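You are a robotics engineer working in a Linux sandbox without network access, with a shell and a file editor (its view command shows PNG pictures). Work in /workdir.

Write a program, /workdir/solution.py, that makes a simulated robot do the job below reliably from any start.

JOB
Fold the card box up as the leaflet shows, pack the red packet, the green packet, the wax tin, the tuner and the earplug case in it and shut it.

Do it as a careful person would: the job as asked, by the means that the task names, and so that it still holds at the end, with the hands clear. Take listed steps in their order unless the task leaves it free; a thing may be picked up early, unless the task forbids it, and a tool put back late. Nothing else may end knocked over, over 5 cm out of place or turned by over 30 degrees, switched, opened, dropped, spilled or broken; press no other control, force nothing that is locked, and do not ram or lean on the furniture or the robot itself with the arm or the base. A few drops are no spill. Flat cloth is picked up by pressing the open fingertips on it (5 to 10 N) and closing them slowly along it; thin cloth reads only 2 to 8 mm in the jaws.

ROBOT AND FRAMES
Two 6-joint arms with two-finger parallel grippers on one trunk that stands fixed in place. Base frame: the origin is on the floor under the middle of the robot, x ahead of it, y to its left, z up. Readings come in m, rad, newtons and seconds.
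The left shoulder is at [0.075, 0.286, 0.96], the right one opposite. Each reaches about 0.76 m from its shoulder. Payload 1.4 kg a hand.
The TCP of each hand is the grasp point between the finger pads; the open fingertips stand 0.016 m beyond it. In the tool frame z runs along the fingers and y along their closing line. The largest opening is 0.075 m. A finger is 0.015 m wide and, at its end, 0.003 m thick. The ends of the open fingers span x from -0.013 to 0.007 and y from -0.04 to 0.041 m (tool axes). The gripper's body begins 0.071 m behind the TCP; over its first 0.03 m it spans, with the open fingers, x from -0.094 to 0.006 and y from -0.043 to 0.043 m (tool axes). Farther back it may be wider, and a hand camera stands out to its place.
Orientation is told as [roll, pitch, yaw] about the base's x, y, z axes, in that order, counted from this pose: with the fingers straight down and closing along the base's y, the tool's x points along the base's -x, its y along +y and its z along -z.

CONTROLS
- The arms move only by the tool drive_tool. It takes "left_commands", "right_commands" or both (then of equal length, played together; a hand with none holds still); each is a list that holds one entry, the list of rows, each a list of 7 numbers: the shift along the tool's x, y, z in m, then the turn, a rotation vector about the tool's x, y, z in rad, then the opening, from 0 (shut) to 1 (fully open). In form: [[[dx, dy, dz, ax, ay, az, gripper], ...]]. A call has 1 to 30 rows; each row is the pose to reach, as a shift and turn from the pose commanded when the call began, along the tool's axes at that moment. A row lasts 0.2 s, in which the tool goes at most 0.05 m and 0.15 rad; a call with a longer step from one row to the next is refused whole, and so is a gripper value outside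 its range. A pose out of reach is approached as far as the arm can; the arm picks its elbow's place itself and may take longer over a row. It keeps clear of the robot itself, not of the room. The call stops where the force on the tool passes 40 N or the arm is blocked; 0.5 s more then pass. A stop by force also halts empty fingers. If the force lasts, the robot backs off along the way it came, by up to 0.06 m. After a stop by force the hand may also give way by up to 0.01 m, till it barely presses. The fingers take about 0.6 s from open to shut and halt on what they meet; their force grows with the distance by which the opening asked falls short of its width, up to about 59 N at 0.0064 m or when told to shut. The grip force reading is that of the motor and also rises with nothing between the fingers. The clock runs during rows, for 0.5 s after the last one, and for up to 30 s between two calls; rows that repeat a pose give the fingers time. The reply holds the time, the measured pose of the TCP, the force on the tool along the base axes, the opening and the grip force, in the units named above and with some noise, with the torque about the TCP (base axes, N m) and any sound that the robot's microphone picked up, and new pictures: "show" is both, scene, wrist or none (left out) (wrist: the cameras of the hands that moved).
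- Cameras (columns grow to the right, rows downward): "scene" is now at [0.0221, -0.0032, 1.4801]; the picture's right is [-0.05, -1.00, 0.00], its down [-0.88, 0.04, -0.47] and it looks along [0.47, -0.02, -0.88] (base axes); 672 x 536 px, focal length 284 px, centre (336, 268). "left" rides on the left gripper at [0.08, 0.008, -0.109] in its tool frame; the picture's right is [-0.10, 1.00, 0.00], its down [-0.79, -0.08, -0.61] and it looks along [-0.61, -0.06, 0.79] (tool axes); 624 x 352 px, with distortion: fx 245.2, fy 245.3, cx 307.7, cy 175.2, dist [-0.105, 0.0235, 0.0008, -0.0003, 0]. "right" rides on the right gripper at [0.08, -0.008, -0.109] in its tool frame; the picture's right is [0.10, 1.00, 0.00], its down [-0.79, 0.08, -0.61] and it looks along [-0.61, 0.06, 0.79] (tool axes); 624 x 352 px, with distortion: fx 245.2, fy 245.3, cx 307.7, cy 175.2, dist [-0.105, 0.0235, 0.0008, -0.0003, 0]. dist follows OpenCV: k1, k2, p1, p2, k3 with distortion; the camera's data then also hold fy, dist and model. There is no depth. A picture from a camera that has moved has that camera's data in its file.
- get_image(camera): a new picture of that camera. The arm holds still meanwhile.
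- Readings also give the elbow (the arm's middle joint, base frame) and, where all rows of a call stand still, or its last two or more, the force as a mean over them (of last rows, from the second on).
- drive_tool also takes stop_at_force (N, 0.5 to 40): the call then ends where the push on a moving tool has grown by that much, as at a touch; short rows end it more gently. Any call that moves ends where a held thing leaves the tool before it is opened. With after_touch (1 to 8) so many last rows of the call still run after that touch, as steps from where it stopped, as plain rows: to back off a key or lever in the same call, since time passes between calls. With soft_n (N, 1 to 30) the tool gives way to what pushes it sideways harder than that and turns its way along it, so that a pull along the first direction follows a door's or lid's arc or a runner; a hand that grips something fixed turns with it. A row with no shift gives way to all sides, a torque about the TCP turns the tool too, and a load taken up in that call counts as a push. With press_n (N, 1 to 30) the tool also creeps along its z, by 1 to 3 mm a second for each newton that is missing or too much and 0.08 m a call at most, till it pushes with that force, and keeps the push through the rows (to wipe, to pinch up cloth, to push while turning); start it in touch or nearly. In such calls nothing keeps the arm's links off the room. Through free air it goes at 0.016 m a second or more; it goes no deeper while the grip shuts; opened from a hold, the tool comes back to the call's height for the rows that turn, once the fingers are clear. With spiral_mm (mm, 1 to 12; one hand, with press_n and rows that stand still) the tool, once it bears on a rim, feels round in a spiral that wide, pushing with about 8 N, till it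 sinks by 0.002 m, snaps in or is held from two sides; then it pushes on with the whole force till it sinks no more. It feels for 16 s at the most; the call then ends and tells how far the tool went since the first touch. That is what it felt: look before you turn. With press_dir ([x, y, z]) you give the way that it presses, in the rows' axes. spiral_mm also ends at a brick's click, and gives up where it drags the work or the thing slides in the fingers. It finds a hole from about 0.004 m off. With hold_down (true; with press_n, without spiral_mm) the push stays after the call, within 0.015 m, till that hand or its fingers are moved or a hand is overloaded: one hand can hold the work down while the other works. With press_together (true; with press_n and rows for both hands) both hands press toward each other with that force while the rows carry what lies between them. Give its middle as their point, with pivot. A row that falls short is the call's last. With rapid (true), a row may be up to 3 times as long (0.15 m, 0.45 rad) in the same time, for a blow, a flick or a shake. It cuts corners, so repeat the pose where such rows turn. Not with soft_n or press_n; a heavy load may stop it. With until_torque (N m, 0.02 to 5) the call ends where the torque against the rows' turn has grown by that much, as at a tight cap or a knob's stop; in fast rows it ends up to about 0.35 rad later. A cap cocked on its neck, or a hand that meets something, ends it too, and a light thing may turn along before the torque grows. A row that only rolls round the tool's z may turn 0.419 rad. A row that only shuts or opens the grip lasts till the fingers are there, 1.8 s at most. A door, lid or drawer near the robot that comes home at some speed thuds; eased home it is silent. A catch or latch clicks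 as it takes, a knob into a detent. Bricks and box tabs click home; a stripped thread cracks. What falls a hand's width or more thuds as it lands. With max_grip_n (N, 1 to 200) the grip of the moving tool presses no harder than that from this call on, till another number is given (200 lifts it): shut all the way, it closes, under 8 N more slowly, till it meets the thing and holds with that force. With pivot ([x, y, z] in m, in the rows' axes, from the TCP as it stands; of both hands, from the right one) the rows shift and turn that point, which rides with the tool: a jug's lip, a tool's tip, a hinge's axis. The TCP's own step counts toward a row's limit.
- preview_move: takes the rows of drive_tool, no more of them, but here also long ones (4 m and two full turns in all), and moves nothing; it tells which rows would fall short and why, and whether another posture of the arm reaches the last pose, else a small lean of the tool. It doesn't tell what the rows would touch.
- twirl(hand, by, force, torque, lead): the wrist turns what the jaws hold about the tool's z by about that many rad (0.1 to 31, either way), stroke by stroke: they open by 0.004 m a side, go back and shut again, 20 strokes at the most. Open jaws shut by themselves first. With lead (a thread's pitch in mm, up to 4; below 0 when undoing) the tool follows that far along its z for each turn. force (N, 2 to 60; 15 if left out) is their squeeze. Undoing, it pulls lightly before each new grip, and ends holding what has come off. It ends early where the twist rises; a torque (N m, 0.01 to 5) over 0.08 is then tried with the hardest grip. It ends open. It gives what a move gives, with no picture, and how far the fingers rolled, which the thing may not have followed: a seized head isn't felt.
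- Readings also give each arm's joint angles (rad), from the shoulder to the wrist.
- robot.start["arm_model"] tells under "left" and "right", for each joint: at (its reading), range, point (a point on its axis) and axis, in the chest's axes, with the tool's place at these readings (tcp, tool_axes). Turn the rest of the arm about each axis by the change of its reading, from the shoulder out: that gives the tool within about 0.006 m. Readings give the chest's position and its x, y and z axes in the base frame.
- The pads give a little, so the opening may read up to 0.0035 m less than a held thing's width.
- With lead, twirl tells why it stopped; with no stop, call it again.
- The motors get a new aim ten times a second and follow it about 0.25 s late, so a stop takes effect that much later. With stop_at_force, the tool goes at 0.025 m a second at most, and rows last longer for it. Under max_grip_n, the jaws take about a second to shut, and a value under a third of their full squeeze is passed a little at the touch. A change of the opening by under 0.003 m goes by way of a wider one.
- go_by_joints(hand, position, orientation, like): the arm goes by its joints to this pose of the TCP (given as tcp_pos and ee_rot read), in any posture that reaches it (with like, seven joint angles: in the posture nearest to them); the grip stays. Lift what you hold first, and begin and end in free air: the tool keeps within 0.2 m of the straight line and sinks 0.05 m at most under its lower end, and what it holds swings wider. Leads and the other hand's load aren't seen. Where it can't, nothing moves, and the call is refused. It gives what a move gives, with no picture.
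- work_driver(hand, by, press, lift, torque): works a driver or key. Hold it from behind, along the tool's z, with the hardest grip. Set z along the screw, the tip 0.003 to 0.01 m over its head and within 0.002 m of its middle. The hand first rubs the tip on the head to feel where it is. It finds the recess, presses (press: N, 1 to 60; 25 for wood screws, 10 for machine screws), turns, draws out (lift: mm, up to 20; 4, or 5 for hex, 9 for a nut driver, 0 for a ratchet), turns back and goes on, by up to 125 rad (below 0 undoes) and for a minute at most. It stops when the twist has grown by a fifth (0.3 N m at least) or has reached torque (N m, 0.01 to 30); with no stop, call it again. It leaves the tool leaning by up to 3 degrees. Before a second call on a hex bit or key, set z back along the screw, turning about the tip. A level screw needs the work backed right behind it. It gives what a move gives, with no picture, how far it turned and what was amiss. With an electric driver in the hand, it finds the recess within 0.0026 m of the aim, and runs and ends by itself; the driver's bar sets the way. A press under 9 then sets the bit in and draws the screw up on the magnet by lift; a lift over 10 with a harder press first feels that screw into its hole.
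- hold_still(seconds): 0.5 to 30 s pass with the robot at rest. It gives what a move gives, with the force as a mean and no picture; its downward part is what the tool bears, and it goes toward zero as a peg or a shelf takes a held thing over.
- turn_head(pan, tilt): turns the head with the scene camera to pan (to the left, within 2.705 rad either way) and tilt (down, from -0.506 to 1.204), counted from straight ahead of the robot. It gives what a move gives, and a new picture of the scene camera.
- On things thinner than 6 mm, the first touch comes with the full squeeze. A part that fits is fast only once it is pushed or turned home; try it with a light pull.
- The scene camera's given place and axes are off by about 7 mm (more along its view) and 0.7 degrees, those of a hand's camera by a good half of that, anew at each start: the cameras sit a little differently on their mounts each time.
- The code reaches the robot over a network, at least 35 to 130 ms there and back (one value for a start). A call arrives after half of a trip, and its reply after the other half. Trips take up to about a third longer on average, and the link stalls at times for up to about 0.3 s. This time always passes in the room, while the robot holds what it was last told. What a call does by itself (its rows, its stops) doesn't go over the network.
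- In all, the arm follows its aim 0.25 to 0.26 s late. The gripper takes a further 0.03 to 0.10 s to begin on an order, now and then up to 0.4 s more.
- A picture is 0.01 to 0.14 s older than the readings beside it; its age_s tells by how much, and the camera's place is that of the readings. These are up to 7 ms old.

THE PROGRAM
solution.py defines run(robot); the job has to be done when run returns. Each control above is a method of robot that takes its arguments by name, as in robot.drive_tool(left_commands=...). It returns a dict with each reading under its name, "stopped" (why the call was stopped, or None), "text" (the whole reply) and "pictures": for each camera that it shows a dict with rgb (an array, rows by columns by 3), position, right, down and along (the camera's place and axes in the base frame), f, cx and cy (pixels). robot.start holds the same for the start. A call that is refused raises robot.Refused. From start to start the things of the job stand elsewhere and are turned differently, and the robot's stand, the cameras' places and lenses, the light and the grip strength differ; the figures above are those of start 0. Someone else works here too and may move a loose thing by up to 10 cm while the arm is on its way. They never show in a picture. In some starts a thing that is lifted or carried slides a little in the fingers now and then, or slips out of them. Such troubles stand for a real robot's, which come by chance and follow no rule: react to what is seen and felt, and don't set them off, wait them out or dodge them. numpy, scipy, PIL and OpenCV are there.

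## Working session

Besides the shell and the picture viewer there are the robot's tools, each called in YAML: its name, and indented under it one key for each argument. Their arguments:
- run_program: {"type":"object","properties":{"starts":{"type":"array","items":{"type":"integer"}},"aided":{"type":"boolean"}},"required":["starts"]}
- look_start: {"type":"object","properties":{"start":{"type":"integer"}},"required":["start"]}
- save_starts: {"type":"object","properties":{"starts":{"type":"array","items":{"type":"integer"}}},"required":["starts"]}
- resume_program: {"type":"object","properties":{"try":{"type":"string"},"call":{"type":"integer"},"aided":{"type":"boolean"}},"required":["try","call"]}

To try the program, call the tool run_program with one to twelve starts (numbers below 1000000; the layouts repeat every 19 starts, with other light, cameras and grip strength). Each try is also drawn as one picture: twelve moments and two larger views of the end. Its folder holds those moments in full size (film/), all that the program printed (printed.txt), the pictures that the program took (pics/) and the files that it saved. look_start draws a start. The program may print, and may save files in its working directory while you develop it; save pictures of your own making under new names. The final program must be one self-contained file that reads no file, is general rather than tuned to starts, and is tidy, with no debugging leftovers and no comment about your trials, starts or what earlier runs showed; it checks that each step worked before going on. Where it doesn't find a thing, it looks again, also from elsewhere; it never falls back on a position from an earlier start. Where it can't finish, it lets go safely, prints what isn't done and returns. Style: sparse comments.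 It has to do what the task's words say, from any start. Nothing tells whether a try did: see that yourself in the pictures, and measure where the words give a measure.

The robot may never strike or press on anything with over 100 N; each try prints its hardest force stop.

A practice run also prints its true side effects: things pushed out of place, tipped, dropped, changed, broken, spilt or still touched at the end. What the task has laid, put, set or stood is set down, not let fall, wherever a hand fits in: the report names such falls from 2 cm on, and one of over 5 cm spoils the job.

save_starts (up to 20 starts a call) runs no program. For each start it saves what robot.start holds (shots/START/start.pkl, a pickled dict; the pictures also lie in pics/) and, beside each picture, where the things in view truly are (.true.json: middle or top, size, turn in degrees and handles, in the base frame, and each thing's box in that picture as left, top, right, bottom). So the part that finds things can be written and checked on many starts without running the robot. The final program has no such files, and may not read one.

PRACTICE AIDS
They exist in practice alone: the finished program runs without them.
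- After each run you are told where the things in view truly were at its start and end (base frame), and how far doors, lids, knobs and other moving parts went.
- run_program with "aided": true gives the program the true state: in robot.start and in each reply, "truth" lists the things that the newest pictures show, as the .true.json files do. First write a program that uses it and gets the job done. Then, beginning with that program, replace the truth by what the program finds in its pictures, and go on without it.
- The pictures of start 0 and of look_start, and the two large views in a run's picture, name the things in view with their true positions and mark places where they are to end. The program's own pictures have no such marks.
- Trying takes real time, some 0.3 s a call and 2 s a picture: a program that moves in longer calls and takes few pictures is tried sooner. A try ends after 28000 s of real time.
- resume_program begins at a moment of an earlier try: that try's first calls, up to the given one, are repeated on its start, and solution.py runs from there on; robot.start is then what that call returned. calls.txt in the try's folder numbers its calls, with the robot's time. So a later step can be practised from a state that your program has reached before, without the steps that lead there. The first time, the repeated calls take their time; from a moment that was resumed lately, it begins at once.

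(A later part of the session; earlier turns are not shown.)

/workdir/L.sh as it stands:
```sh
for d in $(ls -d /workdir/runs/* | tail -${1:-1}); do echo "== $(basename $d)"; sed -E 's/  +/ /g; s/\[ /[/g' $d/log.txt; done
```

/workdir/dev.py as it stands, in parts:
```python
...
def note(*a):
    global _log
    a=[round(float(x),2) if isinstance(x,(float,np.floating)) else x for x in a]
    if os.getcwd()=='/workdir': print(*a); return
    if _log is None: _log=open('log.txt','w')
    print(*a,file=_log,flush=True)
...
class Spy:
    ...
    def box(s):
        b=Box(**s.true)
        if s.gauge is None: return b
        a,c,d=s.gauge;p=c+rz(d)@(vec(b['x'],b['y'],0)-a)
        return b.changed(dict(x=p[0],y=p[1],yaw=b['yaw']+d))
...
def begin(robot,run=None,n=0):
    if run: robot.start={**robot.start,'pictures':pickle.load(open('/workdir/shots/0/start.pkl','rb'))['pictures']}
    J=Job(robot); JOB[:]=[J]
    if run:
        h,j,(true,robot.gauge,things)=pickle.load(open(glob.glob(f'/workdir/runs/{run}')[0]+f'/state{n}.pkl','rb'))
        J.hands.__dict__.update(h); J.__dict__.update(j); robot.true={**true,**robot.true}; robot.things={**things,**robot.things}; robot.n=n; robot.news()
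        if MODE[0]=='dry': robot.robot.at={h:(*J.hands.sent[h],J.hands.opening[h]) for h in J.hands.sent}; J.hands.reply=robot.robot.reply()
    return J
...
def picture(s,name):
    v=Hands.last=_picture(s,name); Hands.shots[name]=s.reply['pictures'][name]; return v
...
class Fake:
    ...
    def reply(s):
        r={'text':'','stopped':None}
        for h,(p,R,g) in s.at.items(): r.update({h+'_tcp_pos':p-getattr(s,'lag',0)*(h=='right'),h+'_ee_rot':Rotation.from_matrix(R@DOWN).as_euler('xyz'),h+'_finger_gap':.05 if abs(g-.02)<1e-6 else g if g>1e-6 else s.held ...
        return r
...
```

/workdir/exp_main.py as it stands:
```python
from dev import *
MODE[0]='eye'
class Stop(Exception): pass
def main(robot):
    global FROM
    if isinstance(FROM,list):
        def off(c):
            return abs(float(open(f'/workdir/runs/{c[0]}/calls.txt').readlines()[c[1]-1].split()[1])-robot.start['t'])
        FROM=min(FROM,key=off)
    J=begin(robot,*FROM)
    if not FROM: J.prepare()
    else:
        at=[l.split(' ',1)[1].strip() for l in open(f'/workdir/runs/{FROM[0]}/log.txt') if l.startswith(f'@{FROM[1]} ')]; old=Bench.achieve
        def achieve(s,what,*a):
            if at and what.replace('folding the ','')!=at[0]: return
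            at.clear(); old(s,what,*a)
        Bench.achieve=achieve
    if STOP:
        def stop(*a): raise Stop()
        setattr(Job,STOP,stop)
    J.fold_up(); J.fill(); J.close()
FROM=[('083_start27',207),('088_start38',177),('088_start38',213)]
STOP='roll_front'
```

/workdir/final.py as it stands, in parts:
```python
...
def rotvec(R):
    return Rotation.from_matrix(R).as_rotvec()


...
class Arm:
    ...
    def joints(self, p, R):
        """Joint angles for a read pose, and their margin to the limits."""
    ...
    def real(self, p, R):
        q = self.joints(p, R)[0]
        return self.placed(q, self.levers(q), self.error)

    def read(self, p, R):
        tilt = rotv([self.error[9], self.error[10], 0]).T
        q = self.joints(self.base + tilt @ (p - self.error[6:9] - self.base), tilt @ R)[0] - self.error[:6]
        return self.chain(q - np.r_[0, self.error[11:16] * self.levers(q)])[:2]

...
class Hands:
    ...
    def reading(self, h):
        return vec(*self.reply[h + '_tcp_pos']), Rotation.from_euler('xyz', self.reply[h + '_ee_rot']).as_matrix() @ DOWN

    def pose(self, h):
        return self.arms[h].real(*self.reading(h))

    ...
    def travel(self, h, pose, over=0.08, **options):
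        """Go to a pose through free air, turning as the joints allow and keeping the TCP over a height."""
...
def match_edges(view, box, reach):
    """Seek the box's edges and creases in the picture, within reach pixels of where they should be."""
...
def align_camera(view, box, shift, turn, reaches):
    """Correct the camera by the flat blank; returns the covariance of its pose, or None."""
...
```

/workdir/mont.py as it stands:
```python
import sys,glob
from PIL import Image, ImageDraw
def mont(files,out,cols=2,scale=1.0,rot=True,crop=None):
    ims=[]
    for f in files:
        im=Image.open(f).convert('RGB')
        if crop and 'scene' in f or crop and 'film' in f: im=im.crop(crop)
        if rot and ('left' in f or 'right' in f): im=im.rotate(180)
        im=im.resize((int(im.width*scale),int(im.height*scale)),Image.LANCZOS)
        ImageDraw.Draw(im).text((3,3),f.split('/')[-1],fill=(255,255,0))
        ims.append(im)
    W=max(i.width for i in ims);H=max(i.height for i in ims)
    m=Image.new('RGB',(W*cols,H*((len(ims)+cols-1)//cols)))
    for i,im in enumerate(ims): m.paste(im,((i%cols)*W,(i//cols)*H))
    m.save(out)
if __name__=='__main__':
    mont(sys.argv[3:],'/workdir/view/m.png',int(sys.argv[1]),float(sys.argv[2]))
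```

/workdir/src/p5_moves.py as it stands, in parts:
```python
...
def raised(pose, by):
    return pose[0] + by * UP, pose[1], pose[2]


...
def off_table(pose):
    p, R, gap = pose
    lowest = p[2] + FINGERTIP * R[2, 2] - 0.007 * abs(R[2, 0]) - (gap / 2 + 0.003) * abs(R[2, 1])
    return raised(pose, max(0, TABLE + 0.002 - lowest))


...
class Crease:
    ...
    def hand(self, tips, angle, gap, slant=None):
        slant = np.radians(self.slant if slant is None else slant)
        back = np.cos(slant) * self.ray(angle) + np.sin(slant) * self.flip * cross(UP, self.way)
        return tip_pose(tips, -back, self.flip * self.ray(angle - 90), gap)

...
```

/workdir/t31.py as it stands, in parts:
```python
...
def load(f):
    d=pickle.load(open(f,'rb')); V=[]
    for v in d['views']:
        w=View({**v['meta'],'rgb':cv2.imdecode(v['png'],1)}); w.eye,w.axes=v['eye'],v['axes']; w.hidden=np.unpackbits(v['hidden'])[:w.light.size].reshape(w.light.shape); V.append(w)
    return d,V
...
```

run_program:
  starts: [211,200,21,40]
  aided: true

```text
start 211: the program ran to its end; ended at 593 s after 221 calls; force stops 0; side effects: none; picture: runs/099_start211/film.png
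truly, at the start (base frame, m): card box middle [0.442, 0.12, 0.721], turned -112.0 degrees; red packet middle [0.474, -0.256, 0.734], turned 98.0 degrees; card box inside top [0.444, 0.119, 0.723], turned -112.0 degrees; green packet middle [0.461, -0.168, 0.734], turned 98.0 degrees; wax tin middle [0.544, -0.248, 0.734], turned 98.0 degrees; tuner middle [0.53, -0.159, 0.734], turned 98.0 degrees; earplug case middle [0.604, -0.193, 0.734], turned 98.0 degrees; card box right front ear middle [0.311, 0.049, 0.721], turned to -0.0 degrees (shut 90.0, open 0.0); card box right side middle [0.401, 0.014, 0.721], turned to 0.0 degrees (shut 90.0, open 0.0); card box front wall middle [0.355, 0.154, 0.721], turned to -0.0 degrees (shut 90.0, open 0.0); card box wall top middle [0.331, 0.164, 0.721], turned to -0.0 degrees (shut 90.0, open 0.0); card box inner wall middle [0.307, 0.173, 0.721], turned to 0.0 degrees (shut 90.0, open 0.0); card box right back ear middle [0.488, -0.02, 0.721], turned to 0.0 degrees (shut 90.0, open 0.0); goods tray middle [0.537, -0.203, 0.726], turned 98.0 degrees; card box back wall middle [0.53, 0.085, 0.721], turned to -0.0 degrees (shut 90.0, open 0.0); card box left front ear middle [0.394, 0.261, 0.721], turned to -0.0 degrees (shut 90.0, open 0.0)
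truly, at the end (base frame, m): card box middle [0.348, 0.311, 0.722], turned -11.0 degrees; red packet middle [0.474, -0.256, 0.734], turned 98.0 degrees; card box inside top [0.348, 0.313, 0.723], turned -11.0 degrees; green packet middle [0.461, -0.168, 0.734], turned 98.0 degrees; wax tin middle [0.544, -0.248, 0.734], turned 98.0 degrees; tuner middle [0.53, -0.159, 0.734], turned 98.0 degrees; earplug case middle [0.604, -0.193, 0.734], turned 98.0 degrees; card box left back ear middle [0.27, 0.422, 0.743], turned to -0.8 degrees (shut 90.0, open 0.0); card box left side middle [0.252, 0.33, 0.743], turned to 72.8 degrees (shut 90.0, open 0.0); card box back wall middle [0.367, 0.403, 0.722], turned to -0.1 degrees (shut 90.0, open 0.0); card box left lid wing middle [0.283, 0.514, 0.722], turned to 0.1 degrees (shut 90.0, open 0.0); card box lid middle [0.384, 0.491, 0.721], turned to 0.0 degrees (shut 90.0, open 0.0); card box left front ear middle [0.264, 0.253, 0.751], turned to 79.0 degrees (shut 90.0, open 0.0); card box right back ear middle [0.463, 0.383, 0.743], turned to -0.8 degrees (shut 90.0, open 0.0); card box right side middle [0.444, 0.292, 0.743], turned to 73.3 degrees (shut 90.0, open 0.0); card box lid flap middle [0.401, 0.573, 0.722], turned to 0.0 degrees (shut 90.0, open 0.0)
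truly, parts that move: card box right front ear turns from 90 (shut) to 0 (open) degrees: -0 at the start, -7.7 to 129.2 on the way, 76.1 at the end; card box right side turns from 90 (shut) to 0 (open) degrees: 0 at the start, -0.1 to 139.9 on the way, 73.3 at the end; card box front wall turns from 90 (shut) to 0 (open) degrees: -0 at the start, -0.2 to 0.3 on the way, 0 at the end; card box wall top turns from 90 (shut) to 0 (open) degrees: -0 at the start, -0 to 118.3 on the way, 65.5 at the end; card box inner wall turns from 90 (shut) to 0 (open) degrees: 0 at the start, 0 to 22.6 on the way, 6.1 at the end; card box right back ear turns from 90 (shut) to 0 (open) degrees: 0 at the start, -8 to 0.3 on the way, -0.8 at the end; card box back wall turns from 90 (shut) to 0 (open) degrees: -0 at the start, -0.3 to 0.2 on the way, -0.1 at the end; card box left front ear turns from 90 (shut) to 0 (open) degrees: -0 at the start, -6.3 to 134.1 on the way, 79 at the end

start 200: the program ran to its end; ended at 596 s after 227 calls; force stops 0; side effects: none; picture: runs/099_start200/film.png
truly, at the start (base frame, m): card box middle [0.501, 0.121, 0.721], turned 4.0 degrees; red packet middle [0.498, -0.215, 0.734], turned 45.0 degrees; card box inside top [0.501, 0.122, 0.723], turned 4.0 degrees; green packet middle [0.561, -0.152, 0.734], turned 45.0 degrees; wax tin middle [0.546, -0.266, 0.734], turned 45.0 degrees; tuner middle [0.61, -0.202, 0.734], turned 45.0 degrees; earplug case middle [0.626, -0.282, 0.734], turned 45.0 degrees; card box left front ear middle [0.394, 0.016, 0.721], turned to -0.0 degrees (shut 90.0, open 0.0); card box left side middle [0.387, 0.113, 0.721], turned to 0.0 degrees (shut 90.0, open 0.0); card box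 left back ear middle [0.381, 0.206, 0.721], turned to 0.0 degrees (shut 90.0, open 0.0); card box front wall middle [0.507, 0.027, 0.721], turned to -0.0 degrees (shut 90.0, open 0.0); card box wall top middle [0.509, 0.001, 0.721], turned to -0.0 degrees (shut 90.0, open 0.0); card box inner wall middle [0.511, -0.025, 0.721], turned to 0.0 degrees (shut 90.0, open 0.0); card box back wall middle [0.495, 0.215, 0.721], turned to -0.0 degrees (shut 90.0, open 0.0); card box left lid wing middle [0.385, 0.299, 0.721], turned to 0.0 degrees (shut 90.0, open 0.0); card box lid middle [0.489, 0.303, 0.721], turned to 0.0 degrees (shut 90.0, open 0.0)
truly, at the end (base frame, m): card box middle [0.391, 0.301, 0.722], turned -12.0 degrees; red packet middle [0.498, -0.215, 0.734], turned 45.0 degrees; card box inside top [0.392, 0.303, 0.723], turned -12.0 degrees; green packet middle [0.561, -0.152, 0.734], turned 45.0 degrees; wax tin middle [0.546, -0.266, 0.734], turned 45.0 degrees; tuner middle [0.61, -0.202, 0.734], turned 45.0 degrees; earplug case middle [0.626, -0.282, 0.734], turned 45.0 degrees; card box left back ear middle [0.315, 0.413, 0.743], turned to -0.8 degrees (shut 90.0, open 0.0); card box left side middle [0.296, 0.321, 0.743], turned to 73.9 degrees (shut 90.0, open 0.0); card box left lid wing middle [0.329, 0.505, 0.722], turned to 0.1 degrees (shut 90.0, open 0.0); card box back wall middle [0.411, 0.393, 0.722], turned to -0.0 degrees (shut 90.0, open 0.0); card box lid middle [0.43, 0.48, 0.721], turned to 0.0 degrees (shut 90.0, open 0.0); card box left front ear middle [0.306, 0.242, 0.751], turned to 74.5 degrees (shut 90.0, open 0.0); card box lid flap middle [0.447, 0.563, 0.722], turned to 0.0 degrees (shut 90.0, open 0.0); card box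 right back ear middle [0.505, 0.373, 0.743], turned to -0.9 degrees (shut 90.0, open 0.0); card box front wall middle [0.372, 0.209, 0.722], turned to -0.0 degrees (shut 90.0, open 0.0)
truly, parts that move: card box left front ear turns from 90 (shut) to 0 (open) degrees: -0 at the start, -5.5 to 126.7 on the way, 74.5 at the end; card box left side turns from 90 (shut) to 0 (open) degrees: 0 at the start, 0 to 138.3 on the way, 73.9 at the end; card box left back ear turns from 90 (shut) to 0 (open) degrees: 0 at the start, -5.7 to 0.1 on the way, -0.8 at the end; card box front wall turns from 90 (shut) to 0 (open) degrees: -0 at the start, -0.2 to 0.5 on the way, -0 at the end; card box wall top turns from 90 (shut) to 0 (open) degrees: -0 at the start, -0 to 118.1 on the way, 64.4 at the end; card box inner wall turns from 90 (shut) to 0 (open) degrees: 0 at the start, -0.5 to 15.3 on the way, 0.7 at the end; card box back wall turns from 90 (shut) to 0 (open) degrees: -0 at the start, -0.6 to 0.4 on the way, -0 at the end; card box left lid wing turns from 90 (shut) to 0 (open) degrees: 0 at the start, 0 to 0.1 on the way, 0.1 at the end

start 21: the program ran to its end; ended at 725 s after 291 calls; force stops 0; side effects: none; picture: runs/099_start21/film.png
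truly, at the start (base frame, m): card box middle [0.442, 0.12, 0.721], turned -112.0 degrees; red packet middle [0.474, -0.256, 0.734], turned 98.0 degrees; card box inside top [0.444, 0.119, 0.723], turned -112.0 degrees; green packet middle [0.461, -0.168, 0.734], turned 98.0 degrees; wax tin middle [0.544, -0.248, 0.734], turned 98.0 degrees; tuner middle [0.53, -0.159, 0.734], turned 98.0 degrees; earplug case middle [0.604, -0.193, 0.734], turned 98.0 degrees; card box right front ear middle [0.311, 0.049, 0.721], turned to -0.0 degrees (shut 90.0, open 0.0); card box right side middle [0.401, 0.014, 0.721], turned to 0.0 degrees (shut 90.0, open 0.0); card box inner wall middle [0.307, 0.173, 0.721], turned to 0.0 degrees (shut 90.0, open 0.0); card box wall top middle [0.331, 0.164, 0.721], turned to -0.0 degrees (shut 90.0, open 0.0); card box front wall middle [0.355, 0.154, 0.721], turned to -0.0 degrees (shut 90.0, open 0.0); card box right back ear middle [0.488, -0.02, 0.721], turned to 0.0 degrees (shut 90.0, open 0.0); card box left front ear middle [0.394, 0.261, 0.721], turned to -0.0 degrees (shut 90.0, open 0.0); goods tray middle [0.537, -0.203, 0.726], turned 98.0 degrees; card box back wall middle [0.53, 0.085, 0.721], turned to -0.0 degrees (shut 90.0, open 0.0)
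truly, at the end (base frame, m): card box middle [0.346, 0.311, 0.722], turned -12.0 degrees; red packet middle [0.474, -0.256, 0.734], turned 98.0 degrees; card box inside top [0.346, 0.313, 0.723], turned -12.0 degrees; green packet middle [0.461, -0.168, 0.734], turned 98.0 degrees; wax tin middle [0.544, -0.248, 0.734], turned 98.0 degrees; tuner middle [0.53, -0.159, 0.734], turned 98.0 degrees; earplug case middle [0.604, -0.193, 0.734], turned 98.0 degrees; card box left back ear middle [0.269, 0.423, 0.743], turned to -0.8 degrees (shut 90.0, open 0.0); card box left side middle [0.25, 0.331, 0.743], turned to 72.7 degrees (shut 90.0, open 0.0); card box back wall middle [0.365, 0.403, 0.722], turned to -0.1 degrees (shut 90.0, open 0.0); card box left lid wing middle [0.282, 0.514, 0.722], turned to 0.2 degrees (shut 90.0, open 0.0); card box lid middle [0.383, 0.491, 0.721], turned to 0.0 degrees (shut 90.0, open 0.0); card box right back ear middle [0.461, 0.383, 0.743], turned to -0.9 degrees (shut 90.0, open 0.0); card box left front ear middle [0.261, 0.253, 0.751], turned to 77.5 degrees (shut 90.0, open 0.0); card box lid flap middle [0.4, 0.573, 0.722], turned to 0.0 degrees (shut 90.0, open 0.0); card box right side middle [0.442, 0.291, 0.743], turned to 73.0 degrees (shut 90.0, open 0.0)
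truly, parts that move: card box right front ear turns from 90 (shut) to 0 (open) degrees: -0 at the start, -6.7 to 128.9 on the way, 75.8 at the end; card box right side turns from 90 (shut) to 0 (open) degrees: 0 at the start, -0.1 to 139.2 on the way, 73 at the end; card box inner wall turns from 90 (shut) to 0 (open) degrees: 0 at the start, 0 to 18 on the way, 3.6 at the end; card box wall top turns from 90 (shut) to 0 (open) degrees: -0 at the start, -0 to 120.4 on the way, 67.1 at the end; card box front wall turns from 90 (shut) to 0 (open) degrees: -0 at the start, -0.2 to 0.8 on the way, -0 at the end; card box right back ear turns from 90 (shut) to 0 (open) degrees: 0 at the start, -6.8 to 0.5 on the way, -0.9 at the end; card box left front ear turns from 90 (shut) to 0 (open) degrees: -0 at the start, -5.8 to 131.6 on the way, 77.5 at the end; card box back wall turns from 90 (shut) to 0 (open) degrees: -0 at the start, -0.3 to 0.8 on the way, -0.1 at the end
folding the right side: the card is not between the fingers
folding the right side: the card is not between the fingers
folding the right side: the card is not between the fingers
folding the right side: the card is not between the fingers
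folding the right side: the card is not between the fingers
folding the right side: the card is not between the fingers
folding the right side: the card is not between the fingers

start 40: the program ran to its end; ended at 592 s after 225 calls; force stops 0; side effects: none; picture: runs/099_start40/film.png
truly, at the start (base frame, m): card box middle [0.442, 0.12, 0.721], turned -112.0 degrees; red packet middle [0.474, -0.256, 0.734], turned 98.0 degrees; card box inside top [0.444, 0.119, 0.723], turned -112.0 degrees; green packet middle [0.461, -0.168, 0.734], turned 98.0 degrees; wax tin middle [0.544, -0.248, 0.734], turned 98.0 degrees; tuner middle [0.53, -0.159, 0.734], turned 98.0 degrees; earplug case middle [0.604, -0.193, 0.734], turned 98.0 degrees; card box right front ear middle [0.311, 0.049, 0.721], turned to -0.0 degrees (shut 90.0, open 0.0); card box right side middle [0.401, 0.014, 0.721], turned to 0.0 degrees (shut 90.0, open 0.0); card box front wall middle [0.355, 0.154, 0.721], turned to -0.0 degrees (shut 90.0, open 0.0); card box wall top middle [0.331, 0.164, 0.721], turned to -0.0 degrees (shut 90.0, open 0.0); card box inner wall middle [0.307, 0.173, 0.721], turned to 0.0 degrees (shut 90.0, open 0.0); goods tray middle [0.537, -0.203, 0.726], turned 98.0 degrees; card box right back ear middle [0.488, -0.02, 0.721], turned to 0.0 degrees (shut 90.0, open 0.0); card box back wall middle [0.53, 0.085, 0.721], turned to -0.0 degrees (shut 90.0, open 0.0); card box left front ear middle [0.394, 0.261, 0.721], turned to -0.0 degrees (shut 90.0, open 0.0)
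truly, at the end (base frame, m): card box middle [0.347, 0.315, 0.722], turned -11.0 degrees; red packet middle [0.474, -0.256, 0.734], turned 98.0 degrees; card box inside top [0.348, 0.317, 0.723], turned -11.0 degrees; green packet middle [0.461, -0.168, 0.734], turned 98.0 degrees; wax tin middle [0.544, -0.248, 0.734], turned 98.0 degrees; tuner middle [0.53, -0.159, 0.734], turned 98.0 degrees; earplug case middle [0.604, -0.193, 0.734], turned 98.0 degrees; card box left back ear middle [0.268, 0.425, 0.743], turned to -0.8 degrees (shut 90.0, open 0.0); card box left side middle [0.251, 0.333, 0.743], turned to 72.7 degrees (shut 90.0, open 0.0); card box back wall middle [0.365, 0.408, 0.722], turned to -0.0 degrees (shut 90.0, open 0.0); card box left lid wing middle [0.28, 0.517, 0.722], turned to 0.1 degrees (shut 90.0, open 0.0); card box lid middle [0.381, 0.495, 0.721], turned to 0.0 degrees (shut 90.0, open 0.0); card box left front ear middle [0.263, 0.255, 0.751], turned to 77.1 degrees (shut 90.0, open 0.0); card box right back ear middle [0.461, 0.389, 0.743], turned to -0.8 degrees (shut 90.0, open 0.0); card box right side middle [0.444, 0.297, 0.743], turned to 73.4 degrees (shut 90.0, open 0.0); card box lid flap middle [0.397, 0.578, 0.722], turned to 0.0 degrees (shut 90.0, open 0.0)
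truly, parts that move: card box right front ear turns from 90 (shut) to 0 (open) degrees: -0 at the start, -6.1 to 128.9 on the way, 76.1 at the end; card box right side turns from 90 (shut) to 0 (open) degrees: 0 at the start, -0.1 to 138.7 on the way, 73.4 at the end; card box front wall turns from 90 (shut) to 0 (open) degrees: -0 at the start, -0.2 to 0.3 on the way, -0 at the end; card box wall top turns from 90 (shut) to 0 (open) degrees: -0 at the start, -0 to 117.6 on the way, 65.7 at the end; card box inner wall turns from 90 (shut) to 0 (open) degrees: 0 at the start, 0 to 20.6 on the way, 5.2 at the end; card box right back ear turns from 90 (shut) to 0 (open) degrees: 0 at the start, -6.3 to 0.4 on the way, -0.8 at the end; card box back wall turns from 90 (shut) to 0 (open) degrees: -0 at the start, -0.6 to 0.4 on the way, -0 at the end; card box left front ear turns from 90 (shut) to 0 (open) degrees: -0 at the start, -5.8 to 130.5 on the way, 77.1 at the end
```

```bash
cd /workdir && for r in 099_start211 099_start21 099_start40 099_start200; do echo == $r; grep -vE '^(flat|plan)' runs/$r/log.txt | cut -c1-170 | uniq | awk 'NR<=60' | tr '\n' '|' ; echo; done; grep -n -E "take_flap|grasp" runs/099_start21/trace.txt | cut -c1-130 | sed -n 4,32p
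```

```text
== 099_start211
cal left 8 1.13 off [ 0.5 -1.   0.2 -8.2 -0.5  3.7] base [-32.9  17.4   4.5] sag [ 2.3  3.3  6.9 10.  11.5] cam [-0.  -3.5  4.5]|cal left 11 1.2 off [ 0.3 -0.8  0.4 -8.4 -0.5  3.6] base [-32.6  16.4   4.5] sag [ 2.5  2.7  6.3 11.3 10.7] cam [-0.3 -3.3  4.2]|cal right 8 0.97 off [-0.7  0.3 -0.6 -0.4 -0.6 -1.1] base [-6.6 10.6  2. ] sag [ 1.   1.5  5.5 10.5 16.4] cam [ 3.5  4.6 -1.1]|cal right 11 0.96 off [-0.7  0.3 -0.5 -0.4 -0.6 -1.1] base [-6.  10.7  1.9] sag [ 1.   1.4  4.8 10.8 15.7] cam [ 3.4  4.8 -1.3]|@94 left side| lift 55.0 41|  > x=337 y=165 yaw=-101 ls=23|@111 left side| bent 138.8|  > ls=83|@122 right side|  > x=329 y=276 yaw=-111| lift 55.0 41|  > rs=23|@145 right side| bent 139.9|  > y=265 rs=84|@156 right front ear|  > y=196 yaw=10| swung 129.0|  > rfe=76 rs=74 ?rfe76|@175 left front ear| swung 134.0|  > lfe=79 ls=73 ?lfe78|@184 bending the top of the front wall|  > x=349 y=311 yaw=-11| lift 48.0 45|  > top=8 inner=5 ?top10| curled 118.3 15.7 8|  > top=66 ?top65|@221 locking the front wall|ERR ['fold_up:479', 'achieve:32'] Stop()|END 221 calls 440 s wall 17 s cpu|
== 099_start21
cal left 9 1.28 off [ 0.6 -0.8  0.1 -8.2 -0.7  4.2] base [-38.7  10.1   4.5] sag [ 1.9  2.9  7.7  9.9 16.3] cam [ 4.9 -2.1  0.2]|cal left 11 1.28 off [ 0.5 -0.7  0.4 -8.3 -0.5  4.1] base [-38.6   9.2   5.1] sag [ 2.   2.3  7.4 12.4 12.7] cam [ 4.8 -2.2  0.1]|cal right 8 0.8 off [-0.7  0.3 -0.3 -0.6 -0.6 -1.2] base [-11.3   2.3   3.7] sag [ 0.9  1.3  6.  10.1  5.6] cam [2.1 4.1 2.6]|cal right 11 0.78 off [-0.8  0.5 -0.4 -0.6 -0.5 -1.3] base [-12.1   2.7   4.2] sag [ 0.8  1.4  7.  11.2  6.8] cam [2.1 4.2 2.5]|@84 left side| lift 55.0 41|  > x=348 y=150 yaw=-103 ls=24|@101 left side| bent 138.5|  > ls=83|@112 right side|  > x=326 y=277 yaw=-112| lift 55.0 41|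  > rs=23|@136 right side|TROUBLE the card is not between the fingers ['fold_flap:169', 'take_flap:155', 'grasp:142']|  > rs=17|@146 right side|TROUBLE the card is not between the fingers ['fold_flap:169', 'take_flap:155', 'grasp:142']|  > |@156 right side|TROUBLE the card is not between the fingers ['fold_flap:169', 'take_flap:155', 'grasp:142']|  > yaw=-109|@166 right side|TROUBLE the card is not between the fingers ['fold_flap:169', 'take_flap:155', 'grasp:142']|  > |@176 right side|TROUBLE the card is not between the fingers ['fold_flap:169', 'take_flap:155', 'grasp:142']|  > |@186 right side|TROUBLE the card is not between the fingers ['fold_flap:169', 'take_flap:155', 'grasp:142']|  > |@196 right side|TROUBLE the card is not between the fingers ['fold_flap:169', 'take_flap:155', 'grasp:142']|  > |@206 right side| bent 81.5|  > y=288 rs=41|@216 right side| bent 139.2|  > rs=83|@227 right front ear|  > y=197 yaw=9| swung 128.9|  > rfe=76 rs=74 ?rfe75|@245 left front ear| swung 131.6|  > y=204 lfe=78 ls=73 ?lfe78|@254 bending the top of the front wall|  > x=347 y=314 yaw=-12| lift 48.0 46|  > top=10 ?top10| curled 120.4 12.2 8|  > inner=4 top=67 ?top65|@291 locking the front wall|ERR ['fold_up:479', 'achieve:32'] Stop()|END 291 calls 530 s wall 21 s cpu|
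== 099_start40
cal left 11 1.35 off [ 0.7 -0.5  0.1 -8.3 -0.5  3.4] base [-30.8  10.1   4.2] sag [ 2.2  2.8  7.  10.9 16.7] cam [-3.6 -3.3  7. ]|cal left 11 1.29 off [ 0.7 -0.5  0.2 -8.3 -0.5  3.4] base [-30.8  10.1   4.5] sag [ 2.1  2.7  6.9 10.5 15.2] cam [-3.6 -3.3  6.8]|cal right 7 0.91 off [-1.2  0.1 -0.5 -0.3 -0.6 -1.4] base [-7.6  4.4  2.1] sag [ 1.5  1.6  5.4  9.7 10. ] cam [ 2.6  2.8 -2.1]|cal right 11 0.84 off [-1.2  0.3 -0.8 -0.2 -0.5 -1.4] base [-8.4  3.9  2.1] sag [ 1.1  1.5  6.3 10.9  6.4] cam [ 2.5  3.  -1.8]|@98 left side| lift 55.0 41|  > x=338 y=166 yaw=-101 ls=23|@117 left side| bent 138.5|  > ls=83|@128 right side|  > x=328 y=277 yaw=-111| lift 55.0 42|  > rs=23|@151 right side| bent 138.7|  > rs=83|@162 right front ear|  > x=321 y=198 yaw=10| swung 128.8|  > rfe=76 rs=74 ?rfe75|@180 left front ear| swung 130.5|  > lfe=77 ls=73 ?lfe77|@189 bending the top of the front wall|  > x=348 y=316 yaw=-11| lift 48.0 46|  > top=9 inner=4 ?top10| curled 117.6 14.2 8|  > top=66 ?top65|@225 locking the front wall|ERR ['fold_up:479', 'achieve:32'] Stop()|END 225 calls 442 s wall 18 s cpu|
== 099_start200
cal left 11 1.02 off [-0.6  0.3  0.3  0.6 -0.6 -1.5] base [27.5 -4.3  1. ] sag [ 0.9  1.6  9.4 13.2 14.3] cam [ 5.8  1.6 -1.9]|cal left 11 1.0 off [-0.6  0.3  0.3  0.6 -0.6 -1.5] base [27.5 -4.3  0.9] sag [ 1.   1.6  9.3 13.2 13.8] cam [ 5.8  1.6 -1.9]|cal right 10 0.97 off [ 0.4 -0.   0.2  3.5  0.2  1.4] base [39.7 -5.2  1.4] sag [ 0.8  1.4  7.5  8.8 -0.7] cam [-2.3 -0.5  7.4]|cal right 11 0.89 off [0.5 0.  0.1 3.5 0.2 1.5] base [39.8 -5.3  1.2] sag [ 0.8  1.5  7.8  8.6 -0.8] cam [-2.2 -0.5  7.2]|@85 left side| lift 43.75 24|  > x=398 y=201 yaw=-86 ls=13|@101 left side| lift 55.0 40|  > ls=31|@116 left side| bent 138.3|  > ls=82|@127 right side|  > x=368 y=268 yaw=-112|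 lift 55.0 41|  > rs=23|@150 right side| bent 138.5|  > rs=83|@161 right front ear|  > y=187 yaw=9| swung 119.4|  > rs=74 rfe=70 ?rfe73|@179 left front ear| swung 126.6|  > x=360 lfe=74 ls=74 ?lfe75|@188 bending the top of the front wall|  > x=393 y=300 yaw=-12 rs=78| lift 48.0 45|  > top=10 ?top8| curled 118.1 8.7 8|  > top=64 ?top57|@227 locking the front wall|ERR ['fold_up:479', 'achieve:32'] Stop()|END 227 calls 441 s wall 17 s cpu|
72:114 grasp:140 l(-94,2,24) e(-0,2,3) F(0,0,2) g2.1/59 
89:137 take_flap:151 l(145,19,68) e(-0,-1,2) F(-1,-1,2) g27.0/0 
90:138 take_flap:152 l(116,22,24) e(3,2,10) F(-0,-0,4) g21.8/0 rs=12
91:139 grasp:140 l(111,21,18) e(-0,1,2) F(1,1,-0) g0.0/42 rs=17
96:147 take_flap:151 l(146,21,66) e(-1,1,1) F(-0,-1,2) g25.8/0 
97:148 take_flap:152 l(116,20,22) e(0,-0,8) F(0,1,3) g21.9/0 rs=11 z=4
98:149 grasp:140 l(113,20,17) e(-0,0,0) F(0,1,-1) g0.1/46 rs=17 z=0
103:157 take_flap:151 l(148,19,66) e(1,-1,2) F(-0,-1,1) g26.1/0 
104:158 take_flap:152 l(119,19,25) e(2,-1,12) F(-1,-0,5) g22.1/0 rs=13
105:159 grasp:140 l(115,20,19) e(1,-0,0) F(1,1,0) g0.0/40 rs=17
110:167 take_flap:151 l(146,20,65) e(-1,-0,2) F(-1,-0,1) g26.0/0 
111:168 take_flap:152 l(121,22,23) e(4,2,10) F(0,-0,3) g21.9/0 yaw=-108 rs=11 z=4
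112:169 grasp:140 l(115,19,21) e(-0,-1,3) F(-0,0,-1) g0.1/45 rs=18 z=-0
117:177 take_flap:151 l(147,18,64) e(0,-1,2) F(0,-1,0) g25.9/0 
118:178 take_flap:152 l(121,22,25) e(3,2,11) F(-0,-1,4) g22.2/0 rs=12
119:179 grasp:140 l(115,19,22) e(-0,-1,4) F(1,-0,0) g0.2/45 yaw=-111 rs=18
124:187 take_flap:151 l(148,18,65) e(1,-2,3) F(1,-0,1) g26.1/0 
125:188 take_flap:152 l(121,20,24) e(2,0,10) F(-1,-1,4) g21.9/0 rs=11
126:189 grasp:140 l(116,19,20) e(1,-1,2) F(-0,1,-1) g0.0/46 y=284 rs=17 z=-0
131:197 take_flap:151 l(147,20,65) e(0,-0,2) F(-1,-4,3) g26.0/0 
132:198 take_flap:152 l(118,18,22) e(-1,-2,9) F(0,1,2) g21.7/0 rs=12 tilt=3
133:199 grasp:140 l(115,19,20) e(-0,-1,1) F(1,1,0) g0.1/45 rs=17 tilt=0
138:207 take_flap:151 l(147,20,65) e(0,-0,2) F(-3,-3,1) g26.0/0 
139:208 take_flap:152 l(120,19,18) e(1,-0,4) F(-2,-3,2) g22.0/0 
140:209 grasp:140 l(112,17,23) e(-3,-3,3) F(2,0,1) g1.9/60 rs=33
145:217 take_flap:151 l(140,19,75) e(0,-1,0) F(-0,0,1) g25.9/0 
146:218 take_flap:152 l(106,19,15) e(2,-1,2) F(0,0,0) g21.9/0 
147:219 grasp:140 l(104,19,14) e(0,-1,1) F(0,-0,0) g1.8/59 
153:229 grasp:140 l(93,0,24) e(0,0,2) F(-0,1,2) g2.1/59 
```

```bash
cd /workdir && cp exp.py exp_main.py && cat > exp.py <<'E'
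from dev import *
MODE[0]='eye'
def check(J,tag):
    H=J.hands; arm=J.left
    v=H.picture('left'); e0,a0=v.eye.copy(),v.axes.copy()
    p,R=H.pose('left'); tip=p+FINGERTIP*R[:,2]
    ok=align_camera(v,J.box,0.02,0.1,(16,10,6,4,3))
    T=v.axes@a0.T; tip2=v.eye+T@(tip-e0); Y=rz(J.box['yaw'])
    note(tag,'ok' if ok is not None else 'no',len(match_edges(v,J.box,3)[0]),'tip',(tip-J.box.at(0,0,0))@Y*1e3,'err',(tip2-tip)@Y*1e3,'rot',np.degrees(rotvec(T))@Y,'track',(p-H.aim('left')[0])@Y*1e3,'q',np.degrees(arm.joints(*H.reading('left'))[0]))
    H.picture('right')
def main(robot):
    J=begin(robot,'099_start21',146); H=J.hands
    crease=J.crease('right side',(91.5,20),0.045); rest=J.box['right side']; note(rest,crease.slant,crease.flip)
    angle=36; edge = crease.place + crease.length * crease.ray(rest); mouth=edge+crease.ray(126)*0.005; wide=.026
    H.travel('left', crease.hand(mouth + 0.02 * crease.ray(angle) + 0.03 * UP, max(angle, 50), wide), 0.1,wait=3); check(J,'a')
    H.go('left', crease.hand(mouth + 0.015 * crease.ray(angle), angle, wide),speed=.06,wait=3); check(J,'b')
    out=crease.hand(edge+0.03*crease.way-0.03*UP,angle,wide); low=off_table(out)
    for d in (0,-.004,-.008,-.012,-.016,0):
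        H.go('left',raised(low,d),speed=.06,wait=3); check(J,f'low{d}'); note(H.reply['left_wrist_force'])
E
echo
```

```text
(no output)
```

resume_program:
  try: "099_start21"
  call: 146
  aided: true

```text
start 21: the program ran to its end; ended at 358 s after 24 calls; force stops 0; side effects: none; picture: runs/100_start21/film.png
truly, at the start (base frame, m): card box middle [0.442, 0.12, 0.721], turned -112.0 degrees; red packet middle [0.474, -0.256, 0.734], turned 98.0 degrees; card box inside top [0.444, 0.119, 0.723], turned -112.0 degrees; green packet middle [0.461, -0.168, 0.734], turned 98.0 degrees; wax tin middle [0.544, -0.248, 0.734], turned 98.0 degrees; tuner middle [0.53, -0.159, 0.734], turned 98.0 degrees; earplug case middle [0.604, -0.193, 0.734], turned 98.0 degrees; card box right front ear middle [0.311, 0.049, 0.721], turned to -0.0 degrees (shut 90.0, open 0.0); card box right side middle [0.401, 0.014, 0.721], turned to 0.0 degrees (shut 90.0, open 0.0); card box inner wall middle [0.307, 0.173, 0.721], turned to 0.0 degrees (shut 90.0, open 0.0); card box wall top middle [0.331, 0.164, 0.721], turned to -0.0 degrees (shut 90.0, open 0.0); card box front wall middle [0.355, 0.154, 0.721], turned to -0.0 degrees (shut 90.0, open 0.0); card box right back ear middle [0.488, -0.02, 0.721], turned to 0.0 degrees (shut 90.0, open 0.0); card box left front ear middle [0.394, 0.261, 0.721], turned to -0.0 degrees (shut 90.0, open 0.0); goods tray middle [0.537, -0.203, 0.726], turned 98.0 degrees; card box back wall middle [0.53, 0.085, 0.721], turned to -0.0 degrees (shut 90.0, open 0.0)
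truly, at the end (base frame, m): card box middle [0.326, 0.277, 0.721], turned -111.0 degrees; card box inside top [0.327, 0.276, 0.723], turned -111.0 degrees; green packet middle [0.461, -0.168, 0.734], turned 98.0 degrees; wax tin middle [0.544, -0.248, 0.734], turned 98.0 degrees; tuner middle [0.53, -0.159, 0.734], turned 98.0 degrees; earplug case middle [0.604, -0.193, 0.734], turned 98.0 degrees; card box right side middle [0.284, 0.171, 0.728], turned to 17.4 degrees (shut 90.0, open 0.0); card box right back ear middle [0.372, 0.137, 0.728], turned to 0.4 degrees (shut 90.0, open 0.0); card box right front ear middle [0.194, 0.206, 0.728], turned to 0.0 degrees (shut 90.0, open 0.0); card box back wall middle [0.413, 0.242, 0.721], turned to -0.0 degrees (shut 90.0, open 0.0); card box right lid wing middle [0.461, 0.112, 0.722], turned to 0.5 degrees (shut 90.0, open 0.0); card box front wall middle [0.238, 0.311, 0.722], turned to 0.1 degrees (shut 90.0, open 0.0); card box wall top middle [0.214, 0.32, 0.722], turned to -0.0 degrees (shut 90.0, open 0.0); card box inner wall middle [0.19, 0.329, 0.722], turned to -0.0 degrees (shut 90.0, open 0.0); card box lid middle [0.496, 0.21, 0.722], turned to 0.0 degrees (shut 90.0, open 0.0); card box left side middle [0.36, 0.365, 0.744], turned to 82.3 degrees (shut 90.0, open 0.0)
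truly, parts that move: card box right front ear turns from 90 (shut) to 0 (open) degrees: -0 at the start, -0 to 0.1 on the way, 0 at the end; card box right side turns from 90 (shut) to 0 (open) degrees: 0 at the start, -0.1 to 53.8 on the way, 17.4 at the end; card box inner wall turns from 90 (shut) to 0 (open) degrees: 0 at the start, 0 to 0 on the way, -0 at the end; card box wall top turns from 90 (shut) to 0 (open) degrees: -0 at the start, -0 to -0 on the way, -0 at the end; card box front wall turns from 90 (shut) to 0 (open) degrees: -0 at the start, -0 to 0.8 on the way, 0.1 at the end; card box right back ear turns from 90 (shut) to 0 (open) degrees: 0 at the start, 0 to 0.5 on the way, 0.4 at the end; card box left front ear turns from 90 (shut) to 0 (open) degrees: -0 at the start, -5.8 to 0.2 on the way, -1 at the end; card box back wall turns from 90 (shut) to 0 (open) degrees: -0 at the start, -0 to 0.2 on the way, -0 at the end
```

```bash
cd /workdir && sh L.sh 1; ls $(ls -d runs/* | tail -1)/pics | head -30
```

```text
== 100_start21
22.28 5 -1.0
a ok 293 tip [146.3 20.3 65.9] err [-1.1 1.4 -2. ] rot [0.3 0. -0. ] track [-0.2 0.3 1.6] q [49.8 45.4 95.7 64.1 127. 28.1]
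b ok 246 tip [133.9 14.7 54.7] err [-2.1 0.6 -0.4] rot [-0.2 0.3 -0. ] track [-8.3 -4.6 23.1] q [52.7 59.8 84.1 78.7 136.5 34.2]
low0 ok 247 tip [134.2 12.7 54. ] err [-3.6 1.3 1.9] rot [-0.1 0.9 -0.6] track [-27.9 -6.5 37.3] q [54.2 65.3 79. 85.3 138.9 34.4]
[5.0, 6.6, 8.4]
low-0.004 ok 234 tip [134.7 12. 53.2] err [-3.8 1.4 2.2] rot [-0.2 0.9 -0.7] track [-27.4 -7.2 40.4] q [54.3 65.9 78.3 86. 138.8 34.1]
[4.6, 8.1, 8.5]
low-0.008 ok 240 tip [134.3 10.8 52.4] err [-3.9 2.1 2. ] rot [-0.3 1. -0.6] track [-27.8 -8.3 43.5] q [54.4 66.4 78.2 86.3 138.8 33.9]
[5.2, 6.5, 8.3]
low-0.012 ok 246 tip [134.5 10.2 50.7] err [0.3 -6.7 8.9] rot [0.5 -0.4 -1.4] track [-27.6 -8.9 45.9] q [54.4 67. 77.7 86.6 138.5 33.4]
[4.1, 6.3, 10.6]
low-0.016 ok 236 tip [134. 8.1 48.8] err [-4. 1.6 2.3] rot [-0.4 1.1 -0.6] track [-28. -10.8 47.9] q [54.4 67.6 77.3 87. 138.2 32.9]
[5.3, 6.2, 10.6]
low0 ok 249 tip [135.2 10.9 51.6] err [-4.1 1.7 1.6] rot [-0.3 1. -0.6] track [-26.9 -8.2 34.8] q [54.4 66.4 78.2 86. 138.5 33.5]
[6.7, 2.1, 5.4]
END 170 calls 230 s wall 2 s cpu
180_left.json
180_left.png
182_left.json
182_left.png
183_right.json
183_right.png
185_left.json
185_left.png
186_right.json
186_right.png
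188_left.json
188_left.png
189_right.json
189_right.png
192_left.json
192_left.png
193_right.json
193_right.png
195_left.json
195_left.png
196_right.json
196_right.png
198_left.json
198_left.png
199_right.json
199_right.png
201_left.json
201_left.png
202_right.json
202_right.png
```

```bash
cd /workdir && d=runs/100_start21; ls $d/film; python mont.py 2 1 $d/pics/185_left.png $d/pics/186_right.png $d/pics/189_right.png $d/film/$(ls $d/film | tail -1)
```

```text
00_0s.png
01_21s.png
02_43s.png
03_67s.png
04_87s.png
05_104s.png
06_132s.png
07_163s.png
08_197s.png
09_268s.png
10_316s.png
11_358s.png
```

View /workdir/view/m.png

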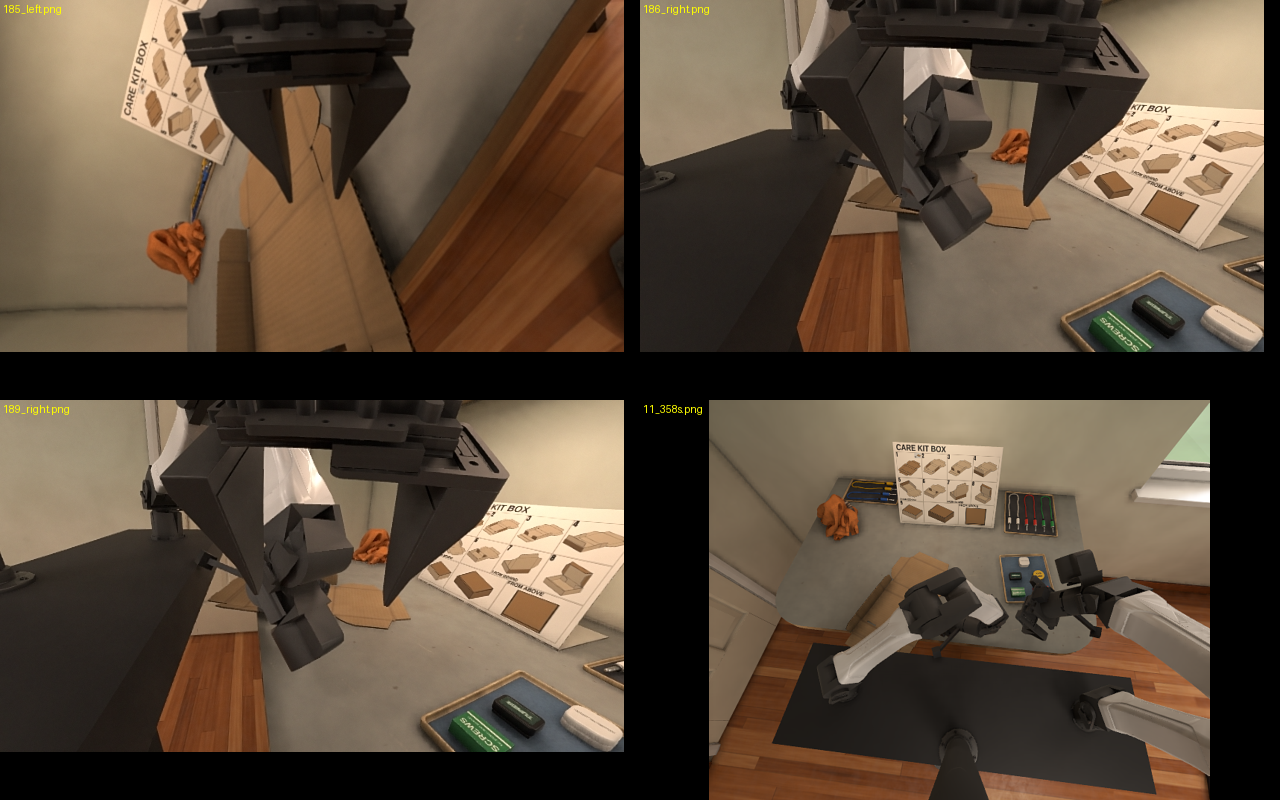

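```bash
cd /workdir && cp exp_main.py exp.py; grep -B3 -A1 "passed its limit" runs/09[4-7]*/trace.txt | cut -c1-200 | head -40; cat dry.py; cat > t37.py <<'E'
from dev import *
import glob
rows=[]
for d in sorted(glob.glob('runs/0[89]*')):
    st=sorted(glob.glob(d+'/state*.pkl'))
    if not st or 'cal left' not in open(d+'/log.txt').read(): continue
    h,j,(true,gauge,things)=pickle.load(open(st[0],'rb'))
    if gauge is None: continue
    s=int(d.split('start')[1]); o=[]
    for k,a in h['arms'].items():
        p=vec(.35,.25*a.side,.8); o+= [np.degrees(a.error[3]),a.error[6]*1e3,(a.real(p,DOWN)[0]-p)[0]*1e3]
    rows.append((s%19,s,(gauge[1]-gauge[0])[0]*1e3,*o))
rows=np.array(sorted(set(rows))); 
r=rows.copy(); r[:,[4,5,7,8]]-=r[:,2:3]
for l in range(19):
    m=r[r[:,0]==l]
    if len(m): print(l,len(m),m[:,2:].mean(0),m[:,[2,4,5]].std(0))
E
python t37.py
```

```text
runs/097_start64/trace.txt-109 lift_flap:129 l(113,18,0) e(-7,12,32) F(1,-2,21) g46.9/14 
runs/097_start64/trace.txt-110 lift_flap:131 l(113,18,4) e(1,13,32) F(0,2,20) g46.6/12 rs=10
runs/097_start64/trace.txt-111 lift_flap:131 l(110,18,8) e(8,11,35) F(1,-2,22) g45.9/9 rs=22
runs/097_start64/trace.txt:112 lift_flap:131 l(113,18,17) e(0,0,0) F(0,1,0) g40.7/0 rs=11 stopped in row 3 (left hand): the force on the tool passed its limit at 40 N (the readings are from after the 
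runs/097_start64/trace.txt-113 recover:41 l(118,19,20) e(5,1,3) F(-0,1,3) g60.5/0 
import dev,traceback
from dev import *
dev.MODE[0]='dry'; dev.Hands.picture=lambda s,n:None
dev.note=lambda *a:a[0] in('unreachable','TROUBLE') and print(*a)
r=dev.Fake(); robot=dev.Spy(r)
try:
    J=begin(robot); J.box=Box(.37,.17,-97); J.clutter=Clutter.__new__(Clutter); J.clutter.distance=np.ones((200,260))
    J.fold_up(); J.find_goods()
    for n in GOODS: r.held=GOODS[n][0][1]/1e3; J.pack(n)
    J.fill(); J.close(); print('dry ok',r.rows*.2,'s',robot.n,'calls')
except Exception as e: print('DRY ERR',[f'{f.name}:{f.lineno}' for f in traceback.extract_tb(e.__traceback__)][1:],repr(e))
0 1 [ -4.2   0.9  11.   -0.2  -0.8 -11.2  -0.8] [0. 0. 0.]
1 3 [ 0.1 -0.6  1.8  1.6  0.7  3.8 -0.9] [6.5 0.2 0.2]
2 5 [ -4.9  -8.4 -33.2   0.2  -0.5  -7.2  -3.1] [9.2 1.1 0.6]
3 2 [-2.9 -0.8 -0.7  0.4 -1.3 -4.9  1. ] [3.6 0.4 0.1]
4 2 [-12.3   0.   -0.3   0.6  -4.5 -14.9   3.6] [2.2 0.2 0. ]
5 3 [ 0.2  1.8 13.7  2.   1.2  2.5 -5.2] [4.2 0.9 0.4]
6 2 [-2.7  3.3 19.9  0.8  5.5 22.6  2.5] [3.1 0.9 0.8]
7 2 [2.  1.1 6.8 2.2 1.7 9.5 0.7] [1.6 0.6 0.3]
8 3 [ -0.6   3.1  16.5   0.5  -5.6 -27.6  -0.4] [3.2 0.2 0.1]
9 2 [-4.7  0.5  7.5  1.2  1.4  2.6 -3.5] [3.2 0.  0.2]
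10 2 [10.2  0.7  4.7 -0.1  3.3 17.1  1.3] [13.   0.4  0.1]
11 2 [-4.5 -1.2 -2.4  1.4  0.9  6.3  0.6] [13.2  0.   0. ]
12 2 [-0.8 -0.8  1.5  0.2  0.4  4.7  0.4] [3.5 0.9 0.8]
13 2 [-6.4  0.8  9.8  1.4  1.1  7.7  0.2] [6.8 0.4 0.4]
14 1 [-14.1   1.9  12.8   0.2   3.6  23.4   4.5] [0. 0. 0.]
15 2 [-7.2 -1.3 -1.3  1.6 -0.6 -4.8 -1.5] [1.1 0.9 0.6]
16 1 [ -2.1  -5.  -20.5  -0.9  -3.4 -11.3   4.4] [0. 0. 0.]
17 3 [-9.  -2.8 -9.9  0.2 -1.3  0.9  3.1] [1.1 0.3 0.3]
18 2 [-10.3  -0.3  -3.2  -0.5  -4.6 -13.3   6.8] [7.3 2.6 1.7]
```

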